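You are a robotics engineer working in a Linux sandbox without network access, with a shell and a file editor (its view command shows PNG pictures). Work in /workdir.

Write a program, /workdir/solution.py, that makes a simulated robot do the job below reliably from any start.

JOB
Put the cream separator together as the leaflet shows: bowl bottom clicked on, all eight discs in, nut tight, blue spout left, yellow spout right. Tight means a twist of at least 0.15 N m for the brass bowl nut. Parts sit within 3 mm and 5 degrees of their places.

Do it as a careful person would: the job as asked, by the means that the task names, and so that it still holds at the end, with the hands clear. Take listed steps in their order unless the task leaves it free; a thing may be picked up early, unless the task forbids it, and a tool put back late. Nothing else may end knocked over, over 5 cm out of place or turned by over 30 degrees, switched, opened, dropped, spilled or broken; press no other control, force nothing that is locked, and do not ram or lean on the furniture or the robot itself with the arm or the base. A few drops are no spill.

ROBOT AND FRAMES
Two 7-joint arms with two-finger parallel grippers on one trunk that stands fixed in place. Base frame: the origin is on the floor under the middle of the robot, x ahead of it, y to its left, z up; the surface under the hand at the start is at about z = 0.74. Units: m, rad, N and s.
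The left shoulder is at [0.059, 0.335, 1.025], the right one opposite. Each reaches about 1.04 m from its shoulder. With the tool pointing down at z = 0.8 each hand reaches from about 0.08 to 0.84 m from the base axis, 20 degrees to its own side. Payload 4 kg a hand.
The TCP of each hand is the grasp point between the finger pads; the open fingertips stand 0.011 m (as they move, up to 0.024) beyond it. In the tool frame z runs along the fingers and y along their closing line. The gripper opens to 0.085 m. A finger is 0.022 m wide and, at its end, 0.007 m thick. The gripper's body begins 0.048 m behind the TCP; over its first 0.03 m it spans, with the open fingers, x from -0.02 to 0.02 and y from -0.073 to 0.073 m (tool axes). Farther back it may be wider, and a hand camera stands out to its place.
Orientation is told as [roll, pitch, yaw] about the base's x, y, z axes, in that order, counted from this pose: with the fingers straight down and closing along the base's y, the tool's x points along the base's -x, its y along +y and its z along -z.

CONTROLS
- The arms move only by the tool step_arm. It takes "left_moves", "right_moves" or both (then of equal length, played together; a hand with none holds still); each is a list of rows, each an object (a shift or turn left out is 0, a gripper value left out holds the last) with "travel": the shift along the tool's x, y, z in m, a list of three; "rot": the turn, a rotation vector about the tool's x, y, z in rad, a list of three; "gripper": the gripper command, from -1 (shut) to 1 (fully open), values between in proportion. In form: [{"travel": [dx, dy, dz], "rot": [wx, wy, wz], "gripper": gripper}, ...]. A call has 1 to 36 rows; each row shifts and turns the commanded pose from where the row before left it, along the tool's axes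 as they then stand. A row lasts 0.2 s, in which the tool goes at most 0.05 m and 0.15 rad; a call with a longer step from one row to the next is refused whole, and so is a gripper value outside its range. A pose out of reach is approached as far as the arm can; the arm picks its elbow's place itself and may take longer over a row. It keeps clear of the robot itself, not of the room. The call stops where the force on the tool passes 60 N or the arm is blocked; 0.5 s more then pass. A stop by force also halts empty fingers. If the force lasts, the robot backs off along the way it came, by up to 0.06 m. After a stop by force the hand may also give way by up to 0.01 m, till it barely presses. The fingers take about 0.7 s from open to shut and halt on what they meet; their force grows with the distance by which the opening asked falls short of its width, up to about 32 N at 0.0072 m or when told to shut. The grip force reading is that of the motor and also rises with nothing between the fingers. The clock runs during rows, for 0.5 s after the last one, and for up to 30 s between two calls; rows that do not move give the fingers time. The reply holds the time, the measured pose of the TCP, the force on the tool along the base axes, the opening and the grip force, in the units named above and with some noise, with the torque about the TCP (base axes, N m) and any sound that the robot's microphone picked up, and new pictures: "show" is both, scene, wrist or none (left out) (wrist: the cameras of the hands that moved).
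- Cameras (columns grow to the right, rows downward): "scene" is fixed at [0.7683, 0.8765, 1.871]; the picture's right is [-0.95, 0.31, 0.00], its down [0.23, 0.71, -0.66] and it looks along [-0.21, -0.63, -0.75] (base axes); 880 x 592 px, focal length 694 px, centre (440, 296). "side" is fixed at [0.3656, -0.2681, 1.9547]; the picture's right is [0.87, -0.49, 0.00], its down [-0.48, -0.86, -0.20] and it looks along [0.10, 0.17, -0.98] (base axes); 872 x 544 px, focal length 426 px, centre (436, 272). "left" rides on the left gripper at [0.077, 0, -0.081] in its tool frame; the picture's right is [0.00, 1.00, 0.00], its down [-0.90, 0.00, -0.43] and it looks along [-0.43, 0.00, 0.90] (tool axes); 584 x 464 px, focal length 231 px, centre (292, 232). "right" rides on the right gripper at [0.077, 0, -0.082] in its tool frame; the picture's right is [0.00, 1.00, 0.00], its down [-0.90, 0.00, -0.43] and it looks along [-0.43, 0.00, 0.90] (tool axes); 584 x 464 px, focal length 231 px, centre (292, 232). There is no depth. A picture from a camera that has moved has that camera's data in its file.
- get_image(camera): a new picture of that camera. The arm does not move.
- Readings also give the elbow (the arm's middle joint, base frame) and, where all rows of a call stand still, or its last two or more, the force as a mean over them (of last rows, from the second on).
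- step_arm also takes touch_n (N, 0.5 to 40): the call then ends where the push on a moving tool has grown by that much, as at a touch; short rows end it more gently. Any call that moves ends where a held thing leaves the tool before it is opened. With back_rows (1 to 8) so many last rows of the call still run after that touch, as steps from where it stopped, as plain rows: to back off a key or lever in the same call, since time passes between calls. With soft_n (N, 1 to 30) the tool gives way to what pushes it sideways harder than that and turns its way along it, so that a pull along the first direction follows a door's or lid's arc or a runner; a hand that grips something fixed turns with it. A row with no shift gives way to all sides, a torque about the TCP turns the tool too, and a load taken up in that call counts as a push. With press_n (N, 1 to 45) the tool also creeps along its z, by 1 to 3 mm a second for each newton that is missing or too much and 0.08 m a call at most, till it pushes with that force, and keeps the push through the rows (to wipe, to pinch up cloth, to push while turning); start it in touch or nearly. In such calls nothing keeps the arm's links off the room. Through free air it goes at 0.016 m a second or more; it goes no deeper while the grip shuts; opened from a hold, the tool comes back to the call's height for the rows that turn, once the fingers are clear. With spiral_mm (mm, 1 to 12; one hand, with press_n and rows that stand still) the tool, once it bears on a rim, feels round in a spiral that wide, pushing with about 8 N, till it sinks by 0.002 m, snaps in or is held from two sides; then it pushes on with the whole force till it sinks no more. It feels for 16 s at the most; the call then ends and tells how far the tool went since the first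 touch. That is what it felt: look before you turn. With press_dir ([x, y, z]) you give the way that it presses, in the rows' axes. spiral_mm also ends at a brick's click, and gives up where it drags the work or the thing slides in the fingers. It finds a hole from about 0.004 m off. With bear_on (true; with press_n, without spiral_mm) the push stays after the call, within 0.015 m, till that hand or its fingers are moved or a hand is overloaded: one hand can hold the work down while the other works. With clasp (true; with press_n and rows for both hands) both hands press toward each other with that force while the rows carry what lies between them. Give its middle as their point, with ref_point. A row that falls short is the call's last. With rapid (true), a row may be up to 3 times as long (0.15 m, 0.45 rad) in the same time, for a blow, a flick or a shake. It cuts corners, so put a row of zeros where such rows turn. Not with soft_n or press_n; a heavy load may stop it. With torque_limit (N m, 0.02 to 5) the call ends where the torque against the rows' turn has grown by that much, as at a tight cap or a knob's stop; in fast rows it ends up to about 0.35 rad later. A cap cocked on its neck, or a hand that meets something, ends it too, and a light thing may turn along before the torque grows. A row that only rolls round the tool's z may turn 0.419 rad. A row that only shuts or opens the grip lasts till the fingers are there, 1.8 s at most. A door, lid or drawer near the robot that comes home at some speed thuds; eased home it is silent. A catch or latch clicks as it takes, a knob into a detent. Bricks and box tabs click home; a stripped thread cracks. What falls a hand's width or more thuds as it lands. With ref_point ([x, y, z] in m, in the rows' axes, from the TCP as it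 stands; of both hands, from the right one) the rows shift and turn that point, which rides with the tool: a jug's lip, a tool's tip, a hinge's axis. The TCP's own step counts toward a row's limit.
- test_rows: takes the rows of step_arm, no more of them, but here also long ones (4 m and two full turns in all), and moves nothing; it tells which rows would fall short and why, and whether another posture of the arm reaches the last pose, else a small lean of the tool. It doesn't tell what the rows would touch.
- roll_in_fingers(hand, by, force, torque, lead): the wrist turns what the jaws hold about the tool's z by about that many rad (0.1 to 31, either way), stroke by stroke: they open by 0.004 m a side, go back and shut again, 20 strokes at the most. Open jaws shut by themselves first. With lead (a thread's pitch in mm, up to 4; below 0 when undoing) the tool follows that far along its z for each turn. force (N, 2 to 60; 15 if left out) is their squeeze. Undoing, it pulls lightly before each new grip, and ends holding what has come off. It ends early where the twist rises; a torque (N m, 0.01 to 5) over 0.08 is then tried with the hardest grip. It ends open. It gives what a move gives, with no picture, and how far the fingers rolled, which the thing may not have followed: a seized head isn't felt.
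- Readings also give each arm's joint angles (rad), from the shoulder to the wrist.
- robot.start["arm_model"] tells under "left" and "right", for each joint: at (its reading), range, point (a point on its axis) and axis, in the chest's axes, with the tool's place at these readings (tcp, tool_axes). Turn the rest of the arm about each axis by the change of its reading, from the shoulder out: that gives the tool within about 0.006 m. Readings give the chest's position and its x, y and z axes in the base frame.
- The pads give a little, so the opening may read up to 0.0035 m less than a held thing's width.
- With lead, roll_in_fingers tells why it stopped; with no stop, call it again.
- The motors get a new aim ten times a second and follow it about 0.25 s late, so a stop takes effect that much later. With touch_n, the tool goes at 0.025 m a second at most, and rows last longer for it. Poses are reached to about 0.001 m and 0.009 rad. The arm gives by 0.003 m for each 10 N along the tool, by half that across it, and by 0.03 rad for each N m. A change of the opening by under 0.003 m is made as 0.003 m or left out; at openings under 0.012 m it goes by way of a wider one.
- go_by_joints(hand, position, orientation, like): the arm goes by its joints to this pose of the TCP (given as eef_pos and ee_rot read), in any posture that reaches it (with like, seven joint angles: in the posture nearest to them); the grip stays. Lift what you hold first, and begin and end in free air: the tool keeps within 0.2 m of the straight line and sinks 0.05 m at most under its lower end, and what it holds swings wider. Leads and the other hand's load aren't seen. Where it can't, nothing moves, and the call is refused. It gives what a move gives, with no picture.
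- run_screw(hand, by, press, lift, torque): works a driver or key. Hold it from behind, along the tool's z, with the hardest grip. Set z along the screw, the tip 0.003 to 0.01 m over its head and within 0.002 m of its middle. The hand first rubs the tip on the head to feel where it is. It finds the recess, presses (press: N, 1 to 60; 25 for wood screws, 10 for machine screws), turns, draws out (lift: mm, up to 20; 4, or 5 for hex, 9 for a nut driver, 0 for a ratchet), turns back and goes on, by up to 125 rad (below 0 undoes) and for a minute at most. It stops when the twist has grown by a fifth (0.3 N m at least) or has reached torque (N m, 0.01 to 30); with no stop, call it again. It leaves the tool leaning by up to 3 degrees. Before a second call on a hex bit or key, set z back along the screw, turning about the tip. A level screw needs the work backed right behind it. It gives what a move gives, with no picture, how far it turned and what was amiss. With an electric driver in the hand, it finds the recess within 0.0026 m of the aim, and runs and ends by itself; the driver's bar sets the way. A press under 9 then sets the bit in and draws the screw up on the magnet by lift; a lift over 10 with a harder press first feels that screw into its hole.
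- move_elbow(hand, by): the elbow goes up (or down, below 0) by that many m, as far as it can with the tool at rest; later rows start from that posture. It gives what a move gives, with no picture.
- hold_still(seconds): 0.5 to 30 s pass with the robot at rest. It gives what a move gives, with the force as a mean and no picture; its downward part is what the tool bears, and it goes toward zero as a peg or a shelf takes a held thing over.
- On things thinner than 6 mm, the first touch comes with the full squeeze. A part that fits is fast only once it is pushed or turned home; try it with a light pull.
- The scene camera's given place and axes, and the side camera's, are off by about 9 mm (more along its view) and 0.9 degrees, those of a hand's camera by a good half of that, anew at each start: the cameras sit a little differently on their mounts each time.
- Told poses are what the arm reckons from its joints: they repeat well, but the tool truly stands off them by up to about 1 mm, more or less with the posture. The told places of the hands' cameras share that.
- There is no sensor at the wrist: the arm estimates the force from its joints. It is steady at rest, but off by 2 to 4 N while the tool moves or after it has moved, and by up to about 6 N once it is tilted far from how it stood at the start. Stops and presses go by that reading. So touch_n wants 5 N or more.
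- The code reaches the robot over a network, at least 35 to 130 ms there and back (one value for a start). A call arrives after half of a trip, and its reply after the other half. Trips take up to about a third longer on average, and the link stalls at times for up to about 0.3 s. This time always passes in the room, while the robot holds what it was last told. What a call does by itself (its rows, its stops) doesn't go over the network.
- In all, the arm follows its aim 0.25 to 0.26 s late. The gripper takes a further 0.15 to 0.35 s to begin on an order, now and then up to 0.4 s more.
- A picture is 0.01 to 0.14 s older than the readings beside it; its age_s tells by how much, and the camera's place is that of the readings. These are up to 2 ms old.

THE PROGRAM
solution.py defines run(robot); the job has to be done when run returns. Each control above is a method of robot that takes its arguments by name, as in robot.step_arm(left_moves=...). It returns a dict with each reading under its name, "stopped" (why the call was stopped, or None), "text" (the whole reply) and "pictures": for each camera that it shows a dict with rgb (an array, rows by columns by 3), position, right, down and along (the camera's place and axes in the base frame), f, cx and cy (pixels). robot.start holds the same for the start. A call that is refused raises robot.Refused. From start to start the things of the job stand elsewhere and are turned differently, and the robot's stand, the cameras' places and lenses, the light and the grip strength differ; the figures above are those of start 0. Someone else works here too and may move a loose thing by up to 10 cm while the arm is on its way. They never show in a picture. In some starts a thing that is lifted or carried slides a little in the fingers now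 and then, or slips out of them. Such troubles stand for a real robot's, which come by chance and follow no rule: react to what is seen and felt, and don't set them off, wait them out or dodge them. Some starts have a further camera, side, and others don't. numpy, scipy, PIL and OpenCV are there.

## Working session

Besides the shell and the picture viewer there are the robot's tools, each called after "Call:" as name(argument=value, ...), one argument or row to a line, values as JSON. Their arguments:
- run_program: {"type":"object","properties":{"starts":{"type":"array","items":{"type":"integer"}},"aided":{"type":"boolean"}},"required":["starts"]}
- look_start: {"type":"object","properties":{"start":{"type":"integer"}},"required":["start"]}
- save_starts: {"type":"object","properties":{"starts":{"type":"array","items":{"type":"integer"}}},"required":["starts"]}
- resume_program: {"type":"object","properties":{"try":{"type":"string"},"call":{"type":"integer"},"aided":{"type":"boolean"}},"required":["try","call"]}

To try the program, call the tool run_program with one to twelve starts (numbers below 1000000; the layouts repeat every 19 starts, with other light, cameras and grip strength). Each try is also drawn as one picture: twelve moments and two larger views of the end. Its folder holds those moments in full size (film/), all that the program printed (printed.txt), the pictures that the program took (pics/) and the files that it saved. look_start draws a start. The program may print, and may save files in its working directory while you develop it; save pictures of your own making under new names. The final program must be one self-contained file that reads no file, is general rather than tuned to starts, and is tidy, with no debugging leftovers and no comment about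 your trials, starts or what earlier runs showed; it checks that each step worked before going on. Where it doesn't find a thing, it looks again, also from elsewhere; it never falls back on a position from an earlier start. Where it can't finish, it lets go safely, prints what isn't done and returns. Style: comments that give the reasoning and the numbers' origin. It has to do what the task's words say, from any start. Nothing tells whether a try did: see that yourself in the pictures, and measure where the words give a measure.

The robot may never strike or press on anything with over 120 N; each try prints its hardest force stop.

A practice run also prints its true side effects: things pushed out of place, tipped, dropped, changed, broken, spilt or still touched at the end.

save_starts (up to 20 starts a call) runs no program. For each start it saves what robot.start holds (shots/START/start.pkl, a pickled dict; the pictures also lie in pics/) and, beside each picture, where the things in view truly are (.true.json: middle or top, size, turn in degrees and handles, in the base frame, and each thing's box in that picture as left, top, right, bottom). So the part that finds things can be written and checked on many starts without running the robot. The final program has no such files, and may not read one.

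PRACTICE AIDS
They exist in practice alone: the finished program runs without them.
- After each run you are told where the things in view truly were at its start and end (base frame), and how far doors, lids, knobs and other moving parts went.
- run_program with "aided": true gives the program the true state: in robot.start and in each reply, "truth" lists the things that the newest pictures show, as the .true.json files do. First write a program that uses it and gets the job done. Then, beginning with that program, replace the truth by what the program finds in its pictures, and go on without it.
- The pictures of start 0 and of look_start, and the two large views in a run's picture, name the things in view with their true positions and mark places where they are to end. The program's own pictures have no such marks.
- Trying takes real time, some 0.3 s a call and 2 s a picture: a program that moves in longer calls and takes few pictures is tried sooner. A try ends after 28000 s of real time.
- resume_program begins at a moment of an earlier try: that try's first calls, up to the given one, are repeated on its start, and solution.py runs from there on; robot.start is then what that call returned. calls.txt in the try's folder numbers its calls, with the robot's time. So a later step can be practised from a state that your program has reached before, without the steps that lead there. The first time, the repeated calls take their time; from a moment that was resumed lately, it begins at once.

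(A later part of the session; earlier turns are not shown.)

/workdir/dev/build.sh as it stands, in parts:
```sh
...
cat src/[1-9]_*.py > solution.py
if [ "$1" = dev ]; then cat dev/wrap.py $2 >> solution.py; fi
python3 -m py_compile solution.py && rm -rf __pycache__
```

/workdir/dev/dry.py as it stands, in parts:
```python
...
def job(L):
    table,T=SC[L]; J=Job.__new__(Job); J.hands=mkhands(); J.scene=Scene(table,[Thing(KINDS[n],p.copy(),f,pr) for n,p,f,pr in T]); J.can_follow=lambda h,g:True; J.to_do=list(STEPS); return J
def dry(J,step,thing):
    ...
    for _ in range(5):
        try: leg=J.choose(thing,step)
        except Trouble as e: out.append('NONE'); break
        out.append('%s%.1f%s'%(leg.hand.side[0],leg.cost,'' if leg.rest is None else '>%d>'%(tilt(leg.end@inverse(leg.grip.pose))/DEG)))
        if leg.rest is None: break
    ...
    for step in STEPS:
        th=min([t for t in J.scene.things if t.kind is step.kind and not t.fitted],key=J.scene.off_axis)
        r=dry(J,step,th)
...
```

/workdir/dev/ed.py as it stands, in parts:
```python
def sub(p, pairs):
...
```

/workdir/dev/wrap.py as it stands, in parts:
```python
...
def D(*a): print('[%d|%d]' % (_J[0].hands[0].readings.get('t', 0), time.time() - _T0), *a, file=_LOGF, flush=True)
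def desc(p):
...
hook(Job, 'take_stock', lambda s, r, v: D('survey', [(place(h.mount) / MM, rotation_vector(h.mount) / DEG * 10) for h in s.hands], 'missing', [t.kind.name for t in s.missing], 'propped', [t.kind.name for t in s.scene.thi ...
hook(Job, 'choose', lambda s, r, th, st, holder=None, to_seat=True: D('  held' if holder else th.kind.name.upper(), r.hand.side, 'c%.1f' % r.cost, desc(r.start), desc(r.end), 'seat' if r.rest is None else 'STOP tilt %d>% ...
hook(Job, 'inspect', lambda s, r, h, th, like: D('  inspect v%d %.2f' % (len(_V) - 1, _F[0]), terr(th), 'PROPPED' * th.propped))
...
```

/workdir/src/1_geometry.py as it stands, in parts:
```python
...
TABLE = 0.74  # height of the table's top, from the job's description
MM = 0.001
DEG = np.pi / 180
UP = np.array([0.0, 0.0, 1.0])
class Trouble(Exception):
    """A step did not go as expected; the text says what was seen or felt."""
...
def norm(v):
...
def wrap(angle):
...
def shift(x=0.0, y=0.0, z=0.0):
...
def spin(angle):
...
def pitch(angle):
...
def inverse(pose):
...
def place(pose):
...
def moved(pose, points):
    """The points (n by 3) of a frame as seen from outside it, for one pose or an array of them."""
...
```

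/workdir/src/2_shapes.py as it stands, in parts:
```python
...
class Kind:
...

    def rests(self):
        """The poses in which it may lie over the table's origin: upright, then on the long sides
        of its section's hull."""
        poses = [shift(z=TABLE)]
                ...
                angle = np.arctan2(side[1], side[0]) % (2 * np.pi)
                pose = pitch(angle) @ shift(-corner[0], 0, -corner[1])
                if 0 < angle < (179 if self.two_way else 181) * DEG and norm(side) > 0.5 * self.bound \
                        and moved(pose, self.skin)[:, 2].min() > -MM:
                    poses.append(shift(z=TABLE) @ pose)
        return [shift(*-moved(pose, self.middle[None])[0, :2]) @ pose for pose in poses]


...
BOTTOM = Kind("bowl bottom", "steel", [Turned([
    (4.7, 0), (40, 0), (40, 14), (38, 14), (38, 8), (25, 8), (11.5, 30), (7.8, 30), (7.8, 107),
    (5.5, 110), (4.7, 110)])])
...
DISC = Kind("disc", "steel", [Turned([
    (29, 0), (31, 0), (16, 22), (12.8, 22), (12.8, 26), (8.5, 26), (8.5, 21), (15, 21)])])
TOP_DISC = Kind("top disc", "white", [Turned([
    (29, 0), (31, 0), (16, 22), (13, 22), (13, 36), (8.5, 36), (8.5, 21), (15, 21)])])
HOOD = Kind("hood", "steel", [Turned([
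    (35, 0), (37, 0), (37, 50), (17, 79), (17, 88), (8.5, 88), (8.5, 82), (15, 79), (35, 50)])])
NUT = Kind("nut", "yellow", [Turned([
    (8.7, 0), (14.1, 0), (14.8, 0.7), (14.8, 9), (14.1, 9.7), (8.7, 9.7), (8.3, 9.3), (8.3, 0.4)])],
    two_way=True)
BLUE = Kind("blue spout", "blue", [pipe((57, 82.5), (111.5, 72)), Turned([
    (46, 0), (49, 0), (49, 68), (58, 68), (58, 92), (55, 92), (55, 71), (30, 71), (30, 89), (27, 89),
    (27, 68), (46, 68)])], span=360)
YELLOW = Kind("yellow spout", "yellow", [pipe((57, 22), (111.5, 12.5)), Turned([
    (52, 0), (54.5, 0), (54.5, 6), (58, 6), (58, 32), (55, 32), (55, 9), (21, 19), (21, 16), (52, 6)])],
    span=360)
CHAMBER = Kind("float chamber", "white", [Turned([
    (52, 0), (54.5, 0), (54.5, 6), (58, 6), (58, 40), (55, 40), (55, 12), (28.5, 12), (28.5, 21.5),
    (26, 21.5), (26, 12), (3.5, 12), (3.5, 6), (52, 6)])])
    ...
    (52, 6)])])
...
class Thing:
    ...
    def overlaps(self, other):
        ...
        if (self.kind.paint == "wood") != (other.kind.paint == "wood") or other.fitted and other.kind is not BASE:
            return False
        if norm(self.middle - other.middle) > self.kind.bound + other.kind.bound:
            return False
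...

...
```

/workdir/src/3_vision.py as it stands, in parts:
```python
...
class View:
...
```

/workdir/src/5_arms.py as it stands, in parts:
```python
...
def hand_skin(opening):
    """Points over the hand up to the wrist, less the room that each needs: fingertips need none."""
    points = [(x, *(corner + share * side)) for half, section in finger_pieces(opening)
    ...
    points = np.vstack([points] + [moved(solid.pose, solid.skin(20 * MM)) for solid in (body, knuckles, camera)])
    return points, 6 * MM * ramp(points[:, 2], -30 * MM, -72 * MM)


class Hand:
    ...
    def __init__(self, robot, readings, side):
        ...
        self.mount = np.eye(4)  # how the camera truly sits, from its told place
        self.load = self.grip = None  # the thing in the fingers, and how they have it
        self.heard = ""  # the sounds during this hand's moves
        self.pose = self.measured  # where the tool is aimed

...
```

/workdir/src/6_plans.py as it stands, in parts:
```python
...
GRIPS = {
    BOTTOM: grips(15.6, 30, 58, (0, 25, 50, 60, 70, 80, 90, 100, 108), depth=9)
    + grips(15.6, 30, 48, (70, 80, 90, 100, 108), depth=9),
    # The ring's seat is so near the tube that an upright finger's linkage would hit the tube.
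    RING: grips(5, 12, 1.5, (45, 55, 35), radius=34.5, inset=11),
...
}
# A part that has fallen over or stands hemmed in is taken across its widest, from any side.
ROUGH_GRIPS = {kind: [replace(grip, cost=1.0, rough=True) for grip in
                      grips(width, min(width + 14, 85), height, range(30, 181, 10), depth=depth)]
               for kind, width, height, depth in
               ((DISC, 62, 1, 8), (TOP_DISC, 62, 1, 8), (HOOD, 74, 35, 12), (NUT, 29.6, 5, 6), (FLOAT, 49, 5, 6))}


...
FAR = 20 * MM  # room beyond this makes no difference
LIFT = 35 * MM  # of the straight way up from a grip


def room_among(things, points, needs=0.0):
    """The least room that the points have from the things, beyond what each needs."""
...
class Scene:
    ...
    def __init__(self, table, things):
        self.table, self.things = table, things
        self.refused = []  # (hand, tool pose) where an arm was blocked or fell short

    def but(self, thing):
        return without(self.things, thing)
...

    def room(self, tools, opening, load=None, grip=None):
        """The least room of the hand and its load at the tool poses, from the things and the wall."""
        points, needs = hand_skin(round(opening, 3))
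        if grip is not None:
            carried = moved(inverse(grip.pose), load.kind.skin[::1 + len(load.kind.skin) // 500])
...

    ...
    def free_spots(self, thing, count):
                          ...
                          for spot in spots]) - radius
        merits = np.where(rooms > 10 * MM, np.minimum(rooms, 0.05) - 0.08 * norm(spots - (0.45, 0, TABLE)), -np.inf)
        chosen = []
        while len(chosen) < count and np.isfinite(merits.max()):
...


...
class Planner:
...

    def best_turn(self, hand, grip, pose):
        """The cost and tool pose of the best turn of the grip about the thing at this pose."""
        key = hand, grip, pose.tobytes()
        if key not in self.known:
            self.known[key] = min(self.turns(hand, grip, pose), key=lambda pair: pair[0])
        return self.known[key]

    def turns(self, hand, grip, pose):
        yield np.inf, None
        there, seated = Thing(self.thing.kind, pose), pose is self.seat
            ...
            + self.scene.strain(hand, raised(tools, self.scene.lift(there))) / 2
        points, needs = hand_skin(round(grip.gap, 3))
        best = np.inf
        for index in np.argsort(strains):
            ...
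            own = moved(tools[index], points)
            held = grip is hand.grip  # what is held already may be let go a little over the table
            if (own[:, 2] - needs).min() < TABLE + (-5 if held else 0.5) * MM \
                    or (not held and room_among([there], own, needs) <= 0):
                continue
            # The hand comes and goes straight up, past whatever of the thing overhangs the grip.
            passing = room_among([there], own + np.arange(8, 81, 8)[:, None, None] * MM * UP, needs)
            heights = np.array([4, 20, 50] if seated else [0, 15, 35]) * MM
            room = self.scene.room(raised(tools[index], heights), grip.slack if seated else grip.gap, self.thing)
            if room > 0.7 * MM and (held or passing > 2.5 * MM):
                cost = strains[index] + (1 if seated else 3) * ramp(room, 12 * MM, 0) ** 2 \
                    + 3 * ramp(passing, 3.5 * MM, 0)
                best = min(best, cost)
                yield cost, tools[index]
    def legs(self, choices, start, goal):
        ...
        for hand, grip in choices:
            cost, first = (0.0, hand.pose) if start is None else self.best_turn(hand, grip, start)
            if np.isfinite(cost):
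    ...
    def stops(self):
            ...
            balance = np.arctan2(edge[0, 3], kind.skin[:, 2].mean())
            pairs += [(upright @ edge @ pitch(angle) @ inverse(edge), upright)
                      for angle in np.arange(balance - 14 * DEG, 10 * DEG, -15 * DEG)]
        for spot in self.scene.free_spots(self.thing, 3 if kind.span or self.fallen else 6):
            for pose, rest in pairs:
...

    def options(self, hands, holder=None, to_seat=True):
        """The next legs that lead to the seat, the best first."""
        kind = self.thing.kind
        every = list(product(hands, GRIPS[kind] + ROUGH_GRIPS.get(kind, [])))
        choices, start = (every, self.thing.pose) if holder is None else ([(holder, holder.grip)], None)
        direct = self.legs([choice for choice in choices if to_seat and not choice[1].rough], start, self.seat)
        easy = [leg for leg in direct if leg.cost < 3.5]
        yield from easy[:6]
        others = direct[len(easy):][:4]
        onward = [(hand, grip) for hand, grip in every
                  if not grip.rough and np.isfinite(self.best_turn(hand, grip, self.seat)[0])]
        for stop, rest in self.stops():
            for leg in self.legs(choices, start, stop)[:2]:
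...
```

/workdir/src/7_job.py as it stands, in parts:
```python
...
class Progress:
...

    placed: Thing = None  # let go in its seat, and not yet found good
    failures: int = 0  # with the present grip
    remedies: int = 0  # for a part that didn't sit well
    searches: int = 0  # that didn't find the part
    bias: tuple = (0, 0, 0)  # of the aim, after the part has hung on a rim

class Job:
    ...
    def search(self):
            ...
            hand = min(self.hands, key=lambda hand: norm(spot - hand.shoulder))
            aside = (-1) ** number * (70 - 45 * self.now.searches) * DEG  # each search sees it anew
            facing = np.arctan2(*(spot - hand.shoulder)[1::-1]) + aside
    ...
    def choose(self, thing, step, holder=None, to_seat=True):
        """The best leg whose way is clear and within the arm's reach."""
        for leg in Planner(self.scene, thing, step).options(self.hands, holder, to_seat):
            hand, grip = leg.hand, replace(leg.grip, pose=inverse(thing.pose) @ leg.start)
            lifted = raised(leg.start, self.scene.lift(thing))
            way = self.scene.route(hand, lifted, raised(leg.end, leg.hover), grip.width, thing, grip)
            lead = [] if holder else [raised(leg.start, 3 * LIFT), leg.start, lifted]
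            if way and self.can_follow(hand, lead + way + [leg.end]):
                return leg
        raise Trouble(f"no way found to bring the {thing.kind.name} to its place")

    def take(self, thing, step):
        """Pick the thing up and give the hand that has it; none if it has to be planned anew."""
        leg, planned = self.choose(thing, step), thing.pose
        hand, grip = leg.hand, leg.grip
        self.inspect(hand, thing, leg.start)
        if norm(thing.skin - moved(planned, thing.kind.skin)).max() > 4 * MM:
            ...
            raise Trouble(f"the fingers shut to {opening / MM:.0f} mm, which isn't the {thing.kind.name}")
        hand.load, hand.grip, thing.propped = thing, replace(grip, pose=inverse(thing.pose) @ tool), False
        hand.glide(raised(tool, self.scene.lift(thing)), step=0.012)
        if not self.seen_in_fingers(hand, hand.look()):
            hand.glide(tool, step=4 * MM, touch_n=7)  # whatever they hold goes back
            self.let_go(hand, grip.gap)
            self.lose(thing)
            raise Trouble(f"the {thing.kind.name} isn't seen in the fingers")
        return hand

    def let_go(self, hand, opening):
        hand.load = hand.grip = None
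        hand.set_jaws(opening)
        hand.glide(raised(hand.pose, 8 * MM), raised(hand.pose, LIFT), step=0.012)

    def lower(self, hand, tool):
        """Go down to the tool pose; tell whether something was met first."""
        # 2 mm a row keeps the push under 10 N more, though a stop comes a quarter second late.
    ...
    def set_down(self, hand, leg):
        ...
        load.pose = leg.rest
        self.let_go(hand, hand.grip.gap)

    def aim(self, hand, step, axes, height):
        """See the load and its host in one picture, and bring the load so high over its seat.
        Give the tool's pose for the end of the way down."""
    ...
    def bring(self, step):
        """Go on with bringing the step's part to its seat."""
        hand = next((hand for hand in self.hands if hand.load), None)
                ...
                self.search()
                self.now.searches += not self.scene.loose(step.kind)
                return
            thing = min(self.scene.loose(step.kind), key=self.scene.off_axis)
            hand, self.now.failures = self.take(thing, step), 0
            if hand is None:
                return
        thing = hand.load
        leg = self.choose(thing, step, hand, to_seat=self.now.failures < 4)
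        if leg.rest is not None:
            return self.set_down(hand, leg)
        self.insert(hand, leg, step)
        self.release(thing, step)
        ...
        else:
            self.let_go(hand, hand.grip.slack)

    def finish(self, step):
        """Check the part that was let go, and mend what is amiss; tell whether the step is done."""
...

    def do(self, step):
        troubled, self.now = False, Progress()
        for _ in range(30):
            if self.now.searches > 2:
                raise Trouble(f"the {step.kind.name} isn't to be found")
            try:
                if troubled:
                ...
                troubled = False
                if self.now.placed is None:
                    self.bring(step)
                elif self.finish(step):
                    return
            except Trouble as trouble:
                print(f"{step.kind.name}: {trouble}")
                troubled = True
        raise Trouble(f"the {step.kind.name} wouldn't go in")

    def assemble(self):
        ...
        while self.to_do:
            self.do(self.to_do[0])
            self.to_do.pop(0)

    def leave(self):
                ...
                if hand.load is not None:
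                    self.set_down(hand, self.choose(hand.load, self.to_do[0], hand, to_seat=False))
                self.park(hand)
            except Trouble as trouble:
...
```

```bash
cd /workdir; cat > /tmp/e.py <<'E'
exec(open('/workdir/dev/ed.py').read())
sub('src/2_shapes.py',[
('''        of its section's hull."""''','''        of its section's hull. A spout on its side rolls either way till its pipe meets the table."""'''),
('''                pose = pitch(angle) @ shift(-corner[0], 0, -corner[1])
                if 0 < angle < (179 if self.two_way else 181) * DEG and norm(side) > 0.5 * self.bound \\
                        and moved(pose, self.skin)[:, 2].min() > -MM:
                    poses.append(shift(z=TABLE) @ pose)
''','''                if 0 < angle < (179 if self.two_way else 181) * DEG and norm(side) > 0.5 * self.bound:
                    pose = shift(z=TABLE) @ pitch(angle) @ shift(-corner[0], 0, -corner[1])
                    roll = next(roll for roll in np.arange(180) * DEG if self.above_table(pose @ spin(roll)))
                    poses += [pose @ spin(each) for each in {roll, -roll}]
'''),
('''    def rests(self):''','''    def above_table(self, pose):
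        return moved(pose, self.skin)[:, 2].min() > TABLE - MM

    def rests(self):'''),
])
sub('src/5_arms.py',[
('''"""Points over the hand up to the wrist, less the room that each needs: fingertips need none."""''',
 '''"""Points over the hand up to the wrist, and what share of a margin each needs: fingertips none."""'''),
('return points, 6 * MM * ramp(','return points, ramp('),
])
sub('src/6_plans.py',[
('''    BOTTOM: grips(15.6, 30, 58, (0, 25, 50, 60, 70, 80, 90, 100, 108), depth=9)
    + grips(15.6, 30, 48, (70, 80, 90, 100, 108), depth=9),
''','''    BOTTOM: grips(15.6, 30, 58, (0, 25, 50), depth=9) + grips(15.6, 30, 54, (90, 80, 70, 100, 60, 108), depth=9),
'''),
('''# A part that has fallen over or stands hemmed in is taken across its widest, from any side.
ROUGH_GRIPS = {kind: [replace(grip, cost=1.0, rough=True) for grip in
                      grips(width, min(width + 14, 85), height, range(30, 181, 10), depth=depth)]
               for kind, width, height, depth in
               ((DISC, 62, 1, 8), (TOP_DISC, 62, 1, 8), (HOOD, 74, 35, 12), (NUT, 29.6, 5, 6), (FLOAT, 49, 5, 6))}
''','''# A part that has fallen over or stands hemmed in is taken across its widest, from any side. One that
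# is too wide for that is taken by its foot ring or its rim, with a lean that lets the wrist turn it over.
ANY_LEAN = range(30, 181, 10)
FOOT_GRIPS = grips(2.5, 14, 2.7, (60, 67, 74), radius=53.2, flare=180, depth=5, inset=11)
ROUGH_GRIPS = {kind: [replace(grip, cost=1.0, rough=True) for grip in choices] for kind, choices in {
    DISC: grips(62, 76, 1, ANY_LEAN, depth=8),
    TOP_DISC: grips(62, 76, 1, ANY_LEAN, depth=8),
    HOOD: grips(74, 85, 35, ANY_LEAN, depth=12),
    NUT: grips(29.6, 43, 5, ANY_LEAN, depth=6),
    BLUE: turned_round(grips(3, 20, 80, (45, 60), radius=56.5, depth=8, inset=8)
                       + grips(3, 20, 12, (40, 55), radius=47.5, flare=180, depth=8, inset=8)),
    YELLOW: turned_round(FOOT_GRIPS),
    CHAMBER: FOOT_GRIPS,
    FLOAT: grips(49.6, 63, 6, ANY_LEAN, depth=6),
    TANK: FOOT_GRIPS,
}.items()}
'''),
('''LIFT = 35 * MM  # of the straight way up from a grip
''','''LIFT = 35 * MM  # of the straight way up from a grip
MARGINS = 6 * MM, 1 * MM  # round the hand's body: as a rule, and where there is no other way
EASY = 3.5  # the cost of a leg up to which it is better than going by way of a stop
'''),
('''        self.refused = []  # (hand, tool pose) where an arm was blocked or fell short
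''','''        self.refused = []  # (hand, tool pose) where an arm was blocked or fell short
        self.margin = MARGINS[0]
'''),
('''        points, needs = hand_skin(round(opening, 3))
        if grip is not None:''','''        points, needs = self.hand_points(opening)
        if grip is not None:'''),
('''    def room(self, tools,''','''    def hand_points(self, opening):
        points, shares = hand_skin(round(opening, 3))
        return points, self.margin * shares

    def room(self, tools,'''),
('''        merits = np.where(rooms > 10 * MM, np.minimum(rooms, 0.05) - 0.08 * norm(spots - (0.45, 0, TABLE)), -np.inf)
''','''        merits = np.minimum(rooms, 0.05) - 0.08 * norm(spots - (0.45, 0, TABLE)) \\
            - 0.05 * ramp(norm(spots - place(self.fitted()[0].pose)), 0.22, 0.12)  # the separator will grow
        merits[rooms < 10 * MM] = -np.inf
'''),
('''    def best_turn(self, hand, grip, pose):
        """The cost and tool pose of the best turn of the grip about the thing at this pose."""
        key = hand, grip, pose.tobytes()
        if key not in self.known:
            self.known[key] = min(self.turns(hand, grip, pose), key=lambda pair: pair[0])
        return self.known[key]

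    def turns(self, hand, grip, pose):
''','''    def best_turn(self, hand, grip, pose, picking=False):
        """The cost and tool pose of the best turn of the grip about the thing at this pose."""
        key = hand, grip, pose.tobytes(), picking
        if key not in self.known:
            self.known[key] = min(self.turns(hand, grip, pose, picking), key=lambda pair: pair[0])
        return self.known[key]

    def turns(self, hand, grip, pose, picking):
'''),
('''        points, needs = hand_skin(round(grip.gap, 3))
''','''        points, needs = self.scene.hand_points(grip.gap)
'''),
('''            held = grip is hand.grip  # what is held already may be let go a little over the table
            if (own[:, 2] - needs).min() < TABLE + (-5 if held else 0.5) * MM \\
                    or (not held and room_among([there], own, needs) <= 0):
                continue
            # The hand comes and goes straight up, past whatever of the thing overhangs the grip.
            passing = room_among([there], own + np.arange(8, 81, 8)[:, None, None] * MM * UP, needs)
            heights = np.array([4, 20, 50] if seated else [0, 15, 35]) * MM
            room = self.scene.room(raised(tools[index], heights), grip.slack if seated else grip.gap, self.thing)
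            if room > 0.7 * MM and (held or passing > 2.5 * MM):
                cost = strains[index] + (1 if seated else 3) * ramp(room, 12 * MM, 0) ** 2 \\
                    + 3 * ramp(passing, 3.5 * MM, 0)
''','''            # What is held already may be let go a little over the table.
            if (own[:, 2] - needs).min() < TABLE + (-5 if grip is hand.grip else 0.5) * MM:
                continue
            # The hand comes straight down, past whatever of the thing overhangs the grip.
            way = own + np.arange(8, 81, 8)[:, None, None] * MM * UP
            if picking and (room_among([there], own, needs) <= 0 or room_among([there], way, needs) < 3 * MM):
                continue
            heights = np.array([4, 20, 50] if seated else [0, 15, 35]) * MM
            room = self.scene.room(raised(tools[index], heights), grip.slack if seated else grip.gap, self.thing)
            if room > 0.7 * MM:
                cost = strains[index] + (1 if seated else 3) * ramp(room, 12 * MM, 0) ** 2
'''),
('else self.best_turn(hand, grip, start)','else self.best_turn(hand, grip, start, picking=True)'),
('''            pairs += [(upright @ edge @ pitch(angle) @ inverse(edge), upright)
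                      for angle in np.arange(balance - 14 * DEG, 10 * DEG, -15 * DEG)]
''','''            for angle, turned in product(np.arange(balance - 14 * DEG, 10 * DEG, -15 * DEG),
                                         spin(np.array([120, 180, 240] if kind.span else [0]) * DEG)):
                pairs.append((upright @ edge @ pitch(angle) @ inverse(edge) @ turned, upright @ turned))
'''),
('''    def options(self, hands, holder=None, to_seat=True):
        """The next legs that lead to the seat, the best first."""
        kind = self.thing.kind
        every = list(product(hands, GRIPS[kind] + ROUGH_GRIPS.get(kind, [])))
        choices, start = (every, self.thing.pose) if holder is None else ([(holder, holder.grip)], None)
        direct = self.legs([choice for choice in choices if to_seat and not choice[1].rough], start, self.seat)
        easy = [leg for leg in direct if leg.cost < 3.5]
        yield from easy[:6]
        others = direct[len(easy):][:4]
        onward = [(hand, grip) for hand, grip in every
                  if not grip.rough and np.isfinite(self.best_turn(hand, grip, self.seat)[0])]
''','''    def options(self, hands, holder=None, to_seat=True):
        """The next legs that lead to the seat, the best first."""
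        kind = self.thing.kind
        choices, start = list(product(hands, GRIPS[kind] + ROUGH_GRIPS.get(kind, []))), self.thing.pose
        if holder:
            choices, start = [(holder, holder.grip)], None
        direct = self.legs([choice for choice in choices if to_seat and not choice[1].rough], start, self.seat)
        easy = [leg for leg in direct if leg.cost < EASY]
        yield from easy[:6]
        others = direct[len(easy):][:4]
        onward = [choice for choice in product(hands, GRIPS[kind]) if np.isfinite(self.best_turn(*choice, self.seat)[0])]
'''),
])
open('/workdir/src/6_plans.py','a').write('''def hemmed_in(scene, steps, hands):
    """Those of the steps whose parts would be hard to get at, once the parts before them are on."""
    future, found = Scene(scene.table, scene.things), []
    for step in steps:
        for thing in scene.loose(step.kind):
            planner = Planner(future, thing, step)
            legs = planner.legs(product(hands, GRIPS[step.kind]), thing.pose, planner.seat)
            if future.off_axis(thing) < 0.17 and not (legs and legs[0].cost < EASY):
                found.append(step)
            future.things = future.but(thing) + [Thing(step.kind, planner.seat, fitted=True)]
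    return found


''')
sub('src/7_job.py',[
('''    placed: Thing = None  # let go''','''    aside: bool = False  # whether the part is only to be put out of the way for now
    placed: Thing = None  # let go'''),
('''        """The best leg whose way is clear and within the arm's reach."""
        for leg in Planner(self.scene, thing, step).options(self.hands, holder, to_seat):
            hand, grip = leg.hand, replace(leg.grip, pose=inverse(thing.pose) @ leg.start)
            lifted = raised(leg.start, self.scene.lift(thing))
            way = self.scene.route(hand, lifted, raised(leg.end, leg.hover), grip.width, thing, grip)
            lead = [] if holder else [raised(leg.start, 3 * LIFT), leg.start, lifted]
            if way and self.can_follow(hand, lead + way + [leg.end]):
                return leg
        raise Trouble(f"no way found to bring the {thing.kind.name} to its place")

    def take(self, thing, step):
        """Pick the thing up and give the hand that has it; none if it has to be planned anew."""
        leg, planned = self.choose(thing, step), thing.pose
        hand, grip = leg.hand, leg.grip
''','''        """The best leg whose way is clear and within the arm's reach; none if there is none."""
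        for margin in MARGINS:
            self.scene.margin = margin
            for leg in Planner(self.scene, thing, step).options(self.hands, holder, to_seat and not self.now.aside):
                hand, grip = leg.hand, replace(leg.grip, pose=inverse(thing.pose) @ leg.start)
                lifted = raised(leg.start, self.scene.lift(thing))
                way = self.scene.route(hand, lifted, raised(leg.end, leg.hover), grip.width, thing, grip)
                lead = [] if holder else [raised(leg.start, 3 * LIFT), leg.start, lifted]
                if way and self.can_follow(hand, lead + way + [leg.end]):
                    return leg
        self.scene.margin = MARGINS[0]
        return None

    def take(self, step):
        """Pick up a part for the step and give the hand that has it; none if it has to be planned anew."""
        for thing in sorted(self.scene.loose(step.kind), key=self.scene.off_axis):
            leg = self.choose(thing, step)
            if leg:
                break
        else:
            self.lose(thing)  # it may lie otherwise than believed
            self.now.dead_ends += 1
            raise Trouble(f"no way is found to pick up the {step.kind.name}")
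        hand, grip, planned = leg.hand, leg.grip, thing.pose
'''),
('''            self.let_go(hand, grip.gap)
''','''            self.let_go(hand, grip.gap)
            hand.glide(raised(hand.pose, LIFT), step=0.012)
'''),
('''        hand.set_jaws(opening)
        hand.glide(raised(hand.pose, 8 * MM), raised(hand.pose, LIFT), step=0.012)
''','''        hand.set_jaws(opening)
'''),
('''        self.let_go(hand, hand.grip.gap)
''','''        self.let_go(hand, hand.grip.gap)
        back = raised(hand.pose @ shift(z=-1.5 * LIFT), 5 * MM)  # from under a part that falls upright
        hand.glide(back, raised(back, LIFT), step=0.008)
'''),
('''            self.let_go(hand, hand.grip.slack)
''','''            self.let_go(hand, hand.grip.slack)
            hand.glide(raised(hand.pose, 8 * MM), raised(hand.pose, LIFT), step=0.012)
'''),
('''    searches: int = 0  # that didn't find the part
''','''    dead_ends: int = 0  # searches that didn't find the part, and plans that found no way
'''),
('(70 - 45 * self.now.searches)','(70 - 45 * self.now.dead_ends)'),
('''        """Go on with bringing the step's part to its seat."""''','''        """Go on with bringing the step's part to its seat; tell whether it has been set down instead."""'''),
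('''                self.now.searches += not self.scene.loose(step.kind)
                return
            thing = min(self.scene.loose(step.kind), key=self.scene.off_axis)
            hand, self.now.failures = self.take(thing, step), 0
            if hand is None:
                return
        thing = hand.load
        leg = self.choose(thing, step, hand, to_seat=self.now.failures < 4)
        if leg.rest is not None:
            return self.set_down(hand, leg)
''','''                self.now.dead_ends += not self.scene.loose(step.kind)
                return False
            hand, self.now.failures = self.take(step), 0
            if hand is None:
                return False
        thing = hand.load
        leg = self.choose(thing, step, hand, to_seat=self.now.failures < 4)
        if leg is None:
            self.put_back(hand)
            self.now.dead_ends += 1
            raise Trouble(f"no way is found to carry the {step.kind.name} on")
        if leg.rest is not None:
            self.set_down(hand, leg)
            return True
'''),
('''            hand.glide(raised(hand.pose, 8 * MM), raised(hand.pose, LIFT), step=0.012)

    def finish''','''            hand.glide(raised(hand.pose, 8 * MM), raised(hand.pose, LIFT), step=0.012)
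        return False

    def finish'''),
('''    def do(self, step):
        troubled, self.now = False, Progress()
        for _ in range(30):
            if self.now.searches > 2:
                raise Trouble(f"the {step.kind.name} isn't to be found")
''','''    def do(self, step, aside=False):
        """Carry the step through, or only put its part aside; tell whether that worked."""
        troubled, self.now = False, Progress(aside)
        for _ in range(30):
            if self.now.dead_ends > 3:
                break
'''),
('''                if self.now.placed is None:
                    self.bring(step)
                elif self.finish(step):
                    return
''','''                if self.finish(step) if self.now.placed else self.bring(step) and aside:
                    return True
'''),
('''        raise Trouble(f"the {step.kind.name} wouldn't go in")
''','''        return False
'''),
('''            self.do(self.to_do[0])
''','''            step = self.to_do[0]
            for later in hemmed_in(self.scene, self.to_do, self.hands) if step.kind is BLUE else ():
                self.do(later, aside=True)
            if not self.do(step):
                raise Trouble(f"the {step.kind.name} couldn't be put in")
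'''),
('''                    self.set_down(hand, self.choose(hand.load, self.to_do[0], hand, to_seat=False))
''','''                    self.put_back(hand)
'''),
('''            hand.glide(tool, step=4 * MM, touch_n=7)  # whatever they hold goes back
            self.let_go(hand, grip.gap)
            hand.glide(raised(hand.pose, LIFT), step=0.012)
            self.lose(thing)
''','''            self.put_back(hand)
            self.lose(thing)
'''),
('''        hand.load, hand.grip, thing.propped = thing, replace(grip, pose=inverse(thing.pose) @ tool), False
''','''        hand.load, hand.grip, hand.taken_at = thing, replace(grip, pose=inverse(thing.pose) @ tool), tool
        thing.propped = False
'''),
('''    def lower(self, hand, tool):''','''    def put_back(self, hand):
        """Put whatever the fingers hold where they took it."""
        over = raised(hand.taken_at, self.scene.lift(Thing(hand.load.kind, hand.taken_at @ inverse(hand.grip.pose))))
        if norm(place(over) - place(hand.pose)) > 20 * MM:
            self.go(hand, over)
        self.lower(hand, hand.taken_at)
        self.let_go(hand, hand.grip.gap)
        hand.glide(raised(hand.pose, LIFT), step=0.012)

    def lower(self, hand, tool):'''),
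])
sub('src/5_arms.py',[
('''        self.load = self.grip = None  # the thing in the fingers, and how they have it
''','''        self.load = self.grip = self.taken_at = None  # the thing in the fingers, how they have it, from where
'''),
])
sub('dev/wrap.py',[
("to_seat=True: D('  held' if holder","to_seat=True: D('  NOWAY') if r is None else D('  held' if holder"),
("'seat' if r.rest is None else","'TIGHT' * (s.scene.margin < .005), 'seat' if r.rest is None else"),
])
sub('dev/dry.py',[
("J.to_do=list(STEPS); return J","J.to_do=list(STEPS); J.now=Progress(); return J"),
("""        try: leg=J.choose(thing,step)
        except Trouble as e: out.append('NONE'); break
        out.append('%s%.1f%s'%(leg.hand.side[0],""","""        leg=J.choose(thing,step)
        if leg is None: out.append('NONE'); break
        out.append('%s%.1f%s'%(leg.hand.side[0]+'T'*(J.scene.margin<.005),"""),
("""        th=min([t for t""","""        if step.kind is BLUE:
            for s in hemmed_in(J.scene,STEPS[STEPS.index(step):],J.hands):
                J.now.aside=True; th=J.scene.loose(s.kind)[0]; leg=J.choose(th,s); J.now.aside=False
                row.append('ASIDE %s %s'%(s.kind.name,leg and '%.1f %s'%(leg.cost,desc(leg.start))))
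                if leg: th.pose=leg.rest
        th=min([t for t"""),
])
E
python3 /tmp/e.py && time python3 dev/dry.py
```

```text
0 ottom:l1.9 ring:l0.7 disc:l0.7 hood:r0.7 nut:r0.3 ASIDE float 1.3 (0.759,-0.121,0.780 f45 l15) spout:r0.0 spout:r0.0 amber:r0.3 float:r0.0 tank:r0.0 plug:r0.3 7s
1 ottom:r0.8 ring:r0.7 disc:r0.4 hood:l0.6 nut:r0.0 spout:r0.0 spout:r0.0 amber:r0.0 float:r0.0 tank:r0.0 plug:r1.1 8s
2 ottom:r4.9>109>r0.1 ring:l0.7 disc:l0.5 hood:l0.7 nut:l1.6>0>r0.0 spout:r0.1 spout:r0.0 amber:r0.6 float:r1.4 tank:r0.0 plug:r0.3 12s
3 ottom:l1.8 ring:l0.7 disc:l0.4 hood:l0.4 nut:l0.4 spout:l0.3 spout:r0.3 amber:r0.1 float:r1.1 tank:r0.6 plug:r0.9 8s
4 ottom:l0.0 ring:l0.7 disc:l0.0 hood:l0.1 nut:l0.0 spout:r0.1 spout:r0.0 amber:r0.0 float:r0.1 tank:r0.0 plug:l2.2 11s
5 ottom:r1.0 ring:l0.7 disc:l0.4 hood:l0.4 nut:r0.5 spout:r0.0 spout:r0.1 amber:r0.3 float:r0.5 tank:r0.0 plug:r0.3 8s
6 ottom:l0.0 ring:l0.7 disc:l0.0 hood:l0.0 nut:r0.0 spout:r0.5 spout:r0.2 amber:r0.0 float:r0.1 tank:r0.0 plug:r0.3 9s
7 ottom:r0.7 ring:l0.7 disc:l0.0 hood:l0.1 nut:l0.0 spout:l0.3 spout:r0.4 amber:r0.3 float:r2.8>0>r0.0 tank:r0.0 plug:r0.2 11s
8 ottom:l0.4 ring:r0.7 disc:l0.1 hood:l0.3 nut:l0.0 spout:r0.0 spout:r0.0 amber:r0.0 float:r0.0 tank:r0.0 plug:r1.0 11s
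10 ottom:l0.7 ring:l0.7 disc:l0.0 hood:l0.0 nut:l0.0 spout:l0.0 spout:r0.2 amber:r0.0 float:r0.3 tank:r0.0 plug:l1.7 11s
11 ottom:r1.2 ring:l0.7 disc:l0.4 hood:l0.4 nut:l0.3 spout:l0.2 spout:r0.4 amber:r0.1 float:r0.6 tank:r0.1 plug:l0.7 8s
12 ottom:l0.7 ring:l0.7 disc:l0.1 hood:l0.3 nut:r0.0 spout:r0.0 spout:r0.4 amber:r0.0 float:r0.1 tank:r0.0 plug:l2.6 10s
13 ottom:l1.5 ring:l0.7 disc:l0.0 hood:l0.5 nut:l0.0 spout:r0.0 spout:r0.0 amber:r0.0 float:r0.1 tank:r0.0 plug:r0.2 8s
14 ottom:r3.0>109>l0.0 ring:l0.7 disc:l0.7 hood:r0.6 nut:r0.0 spout:r0.0 spout:r0.3 amber:r0.4 float:r0.6 tank:r0.0 plug:r0.3 9s
15 ottom:r1.7 ring:l0.7 disc:l0.0 hood:l0.1 nut:l0.0 spout:l0.5 spout:r0.0 amber:r0.2 float:r0.0 tank:r0.0 plug:r3.1>0>r0.2 15s
16 ottom:l3.2 ring:l0.7 disc:l0.4 hood:r0.7 nut:r0.1 spout:r0.5 spout:r0.0 amber:r0.0 float:r0.0 tank:r0.1 plug:r2.2 11s
17 ottom:l0.0 ring:l0.7 disc:l0.0 hood:l0.0 nut:l0.0 spout:l0.0 spout:r0.1 amber:r0.2 float:r0.6 tank:r0.0 plug:r0.6 10s
18 ottom:l0.1 ring:l0.7 disc:l0.4 hood:l0.7 nut:l0.3 spout:l0.3 spout:r0.4 amber:r0.6 float:r0.3 tank:r0.1 plug:r1.4 7s
real	3m3.735s
user	3m3.310s
sys	0m0.469s
```

```bash
cd /workdir; ls; ls src dev; wc -l src/*.py; cat dev/build.sh
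```

```text
dev
pics
runs
shots
solution.py
src
start0
dev:
acc.py
an.sh
bh.py
build.sh
cal25.pkl
cal6.pkl
cal6b.pkl
col.py
dry.py
ed.py
exp.py
geo.py
lib0.py
lib1.py
mont.py
off.py
pl.py
pp.sh
pt.py
rims.py
rs.py
rv.py
scenes.pkl
shape.py
t1.py
t10.py
t11.py
t12.py
t13.py
t14.py
t15.py
t16.py
t17.py
t18.py
t19.py
t2.py
t3.py
t4.py
t5.py
t6.py
t7.py
t8.py
t9.py
vt.py
wrap.py
x_disc.py
x_short.py

src:
1_geometry.py
2_shapes.py
3_vision.py
4_search.py
5_arms.py
6_plans.py
7_job.py
  125 src/1_geometry.py
  267 src/2_shapes.py
  213 src/3_vision.py
  179 src/4_search.py
  211 src/5_arms.py
  379 src/6_plans.py
  593 src/7_job.py
 1967 total
#!/bin/sh
# usage: build.sh [dev [extra.py]]
cd /workdir
cat src/[1-9]_*.py > solution.py
if [ "$1" = dev ]; then cat dev/wrap.py $2 >> solution.py; fi
python3 -m py_compile solution.py && rm -rf __pycache__
```

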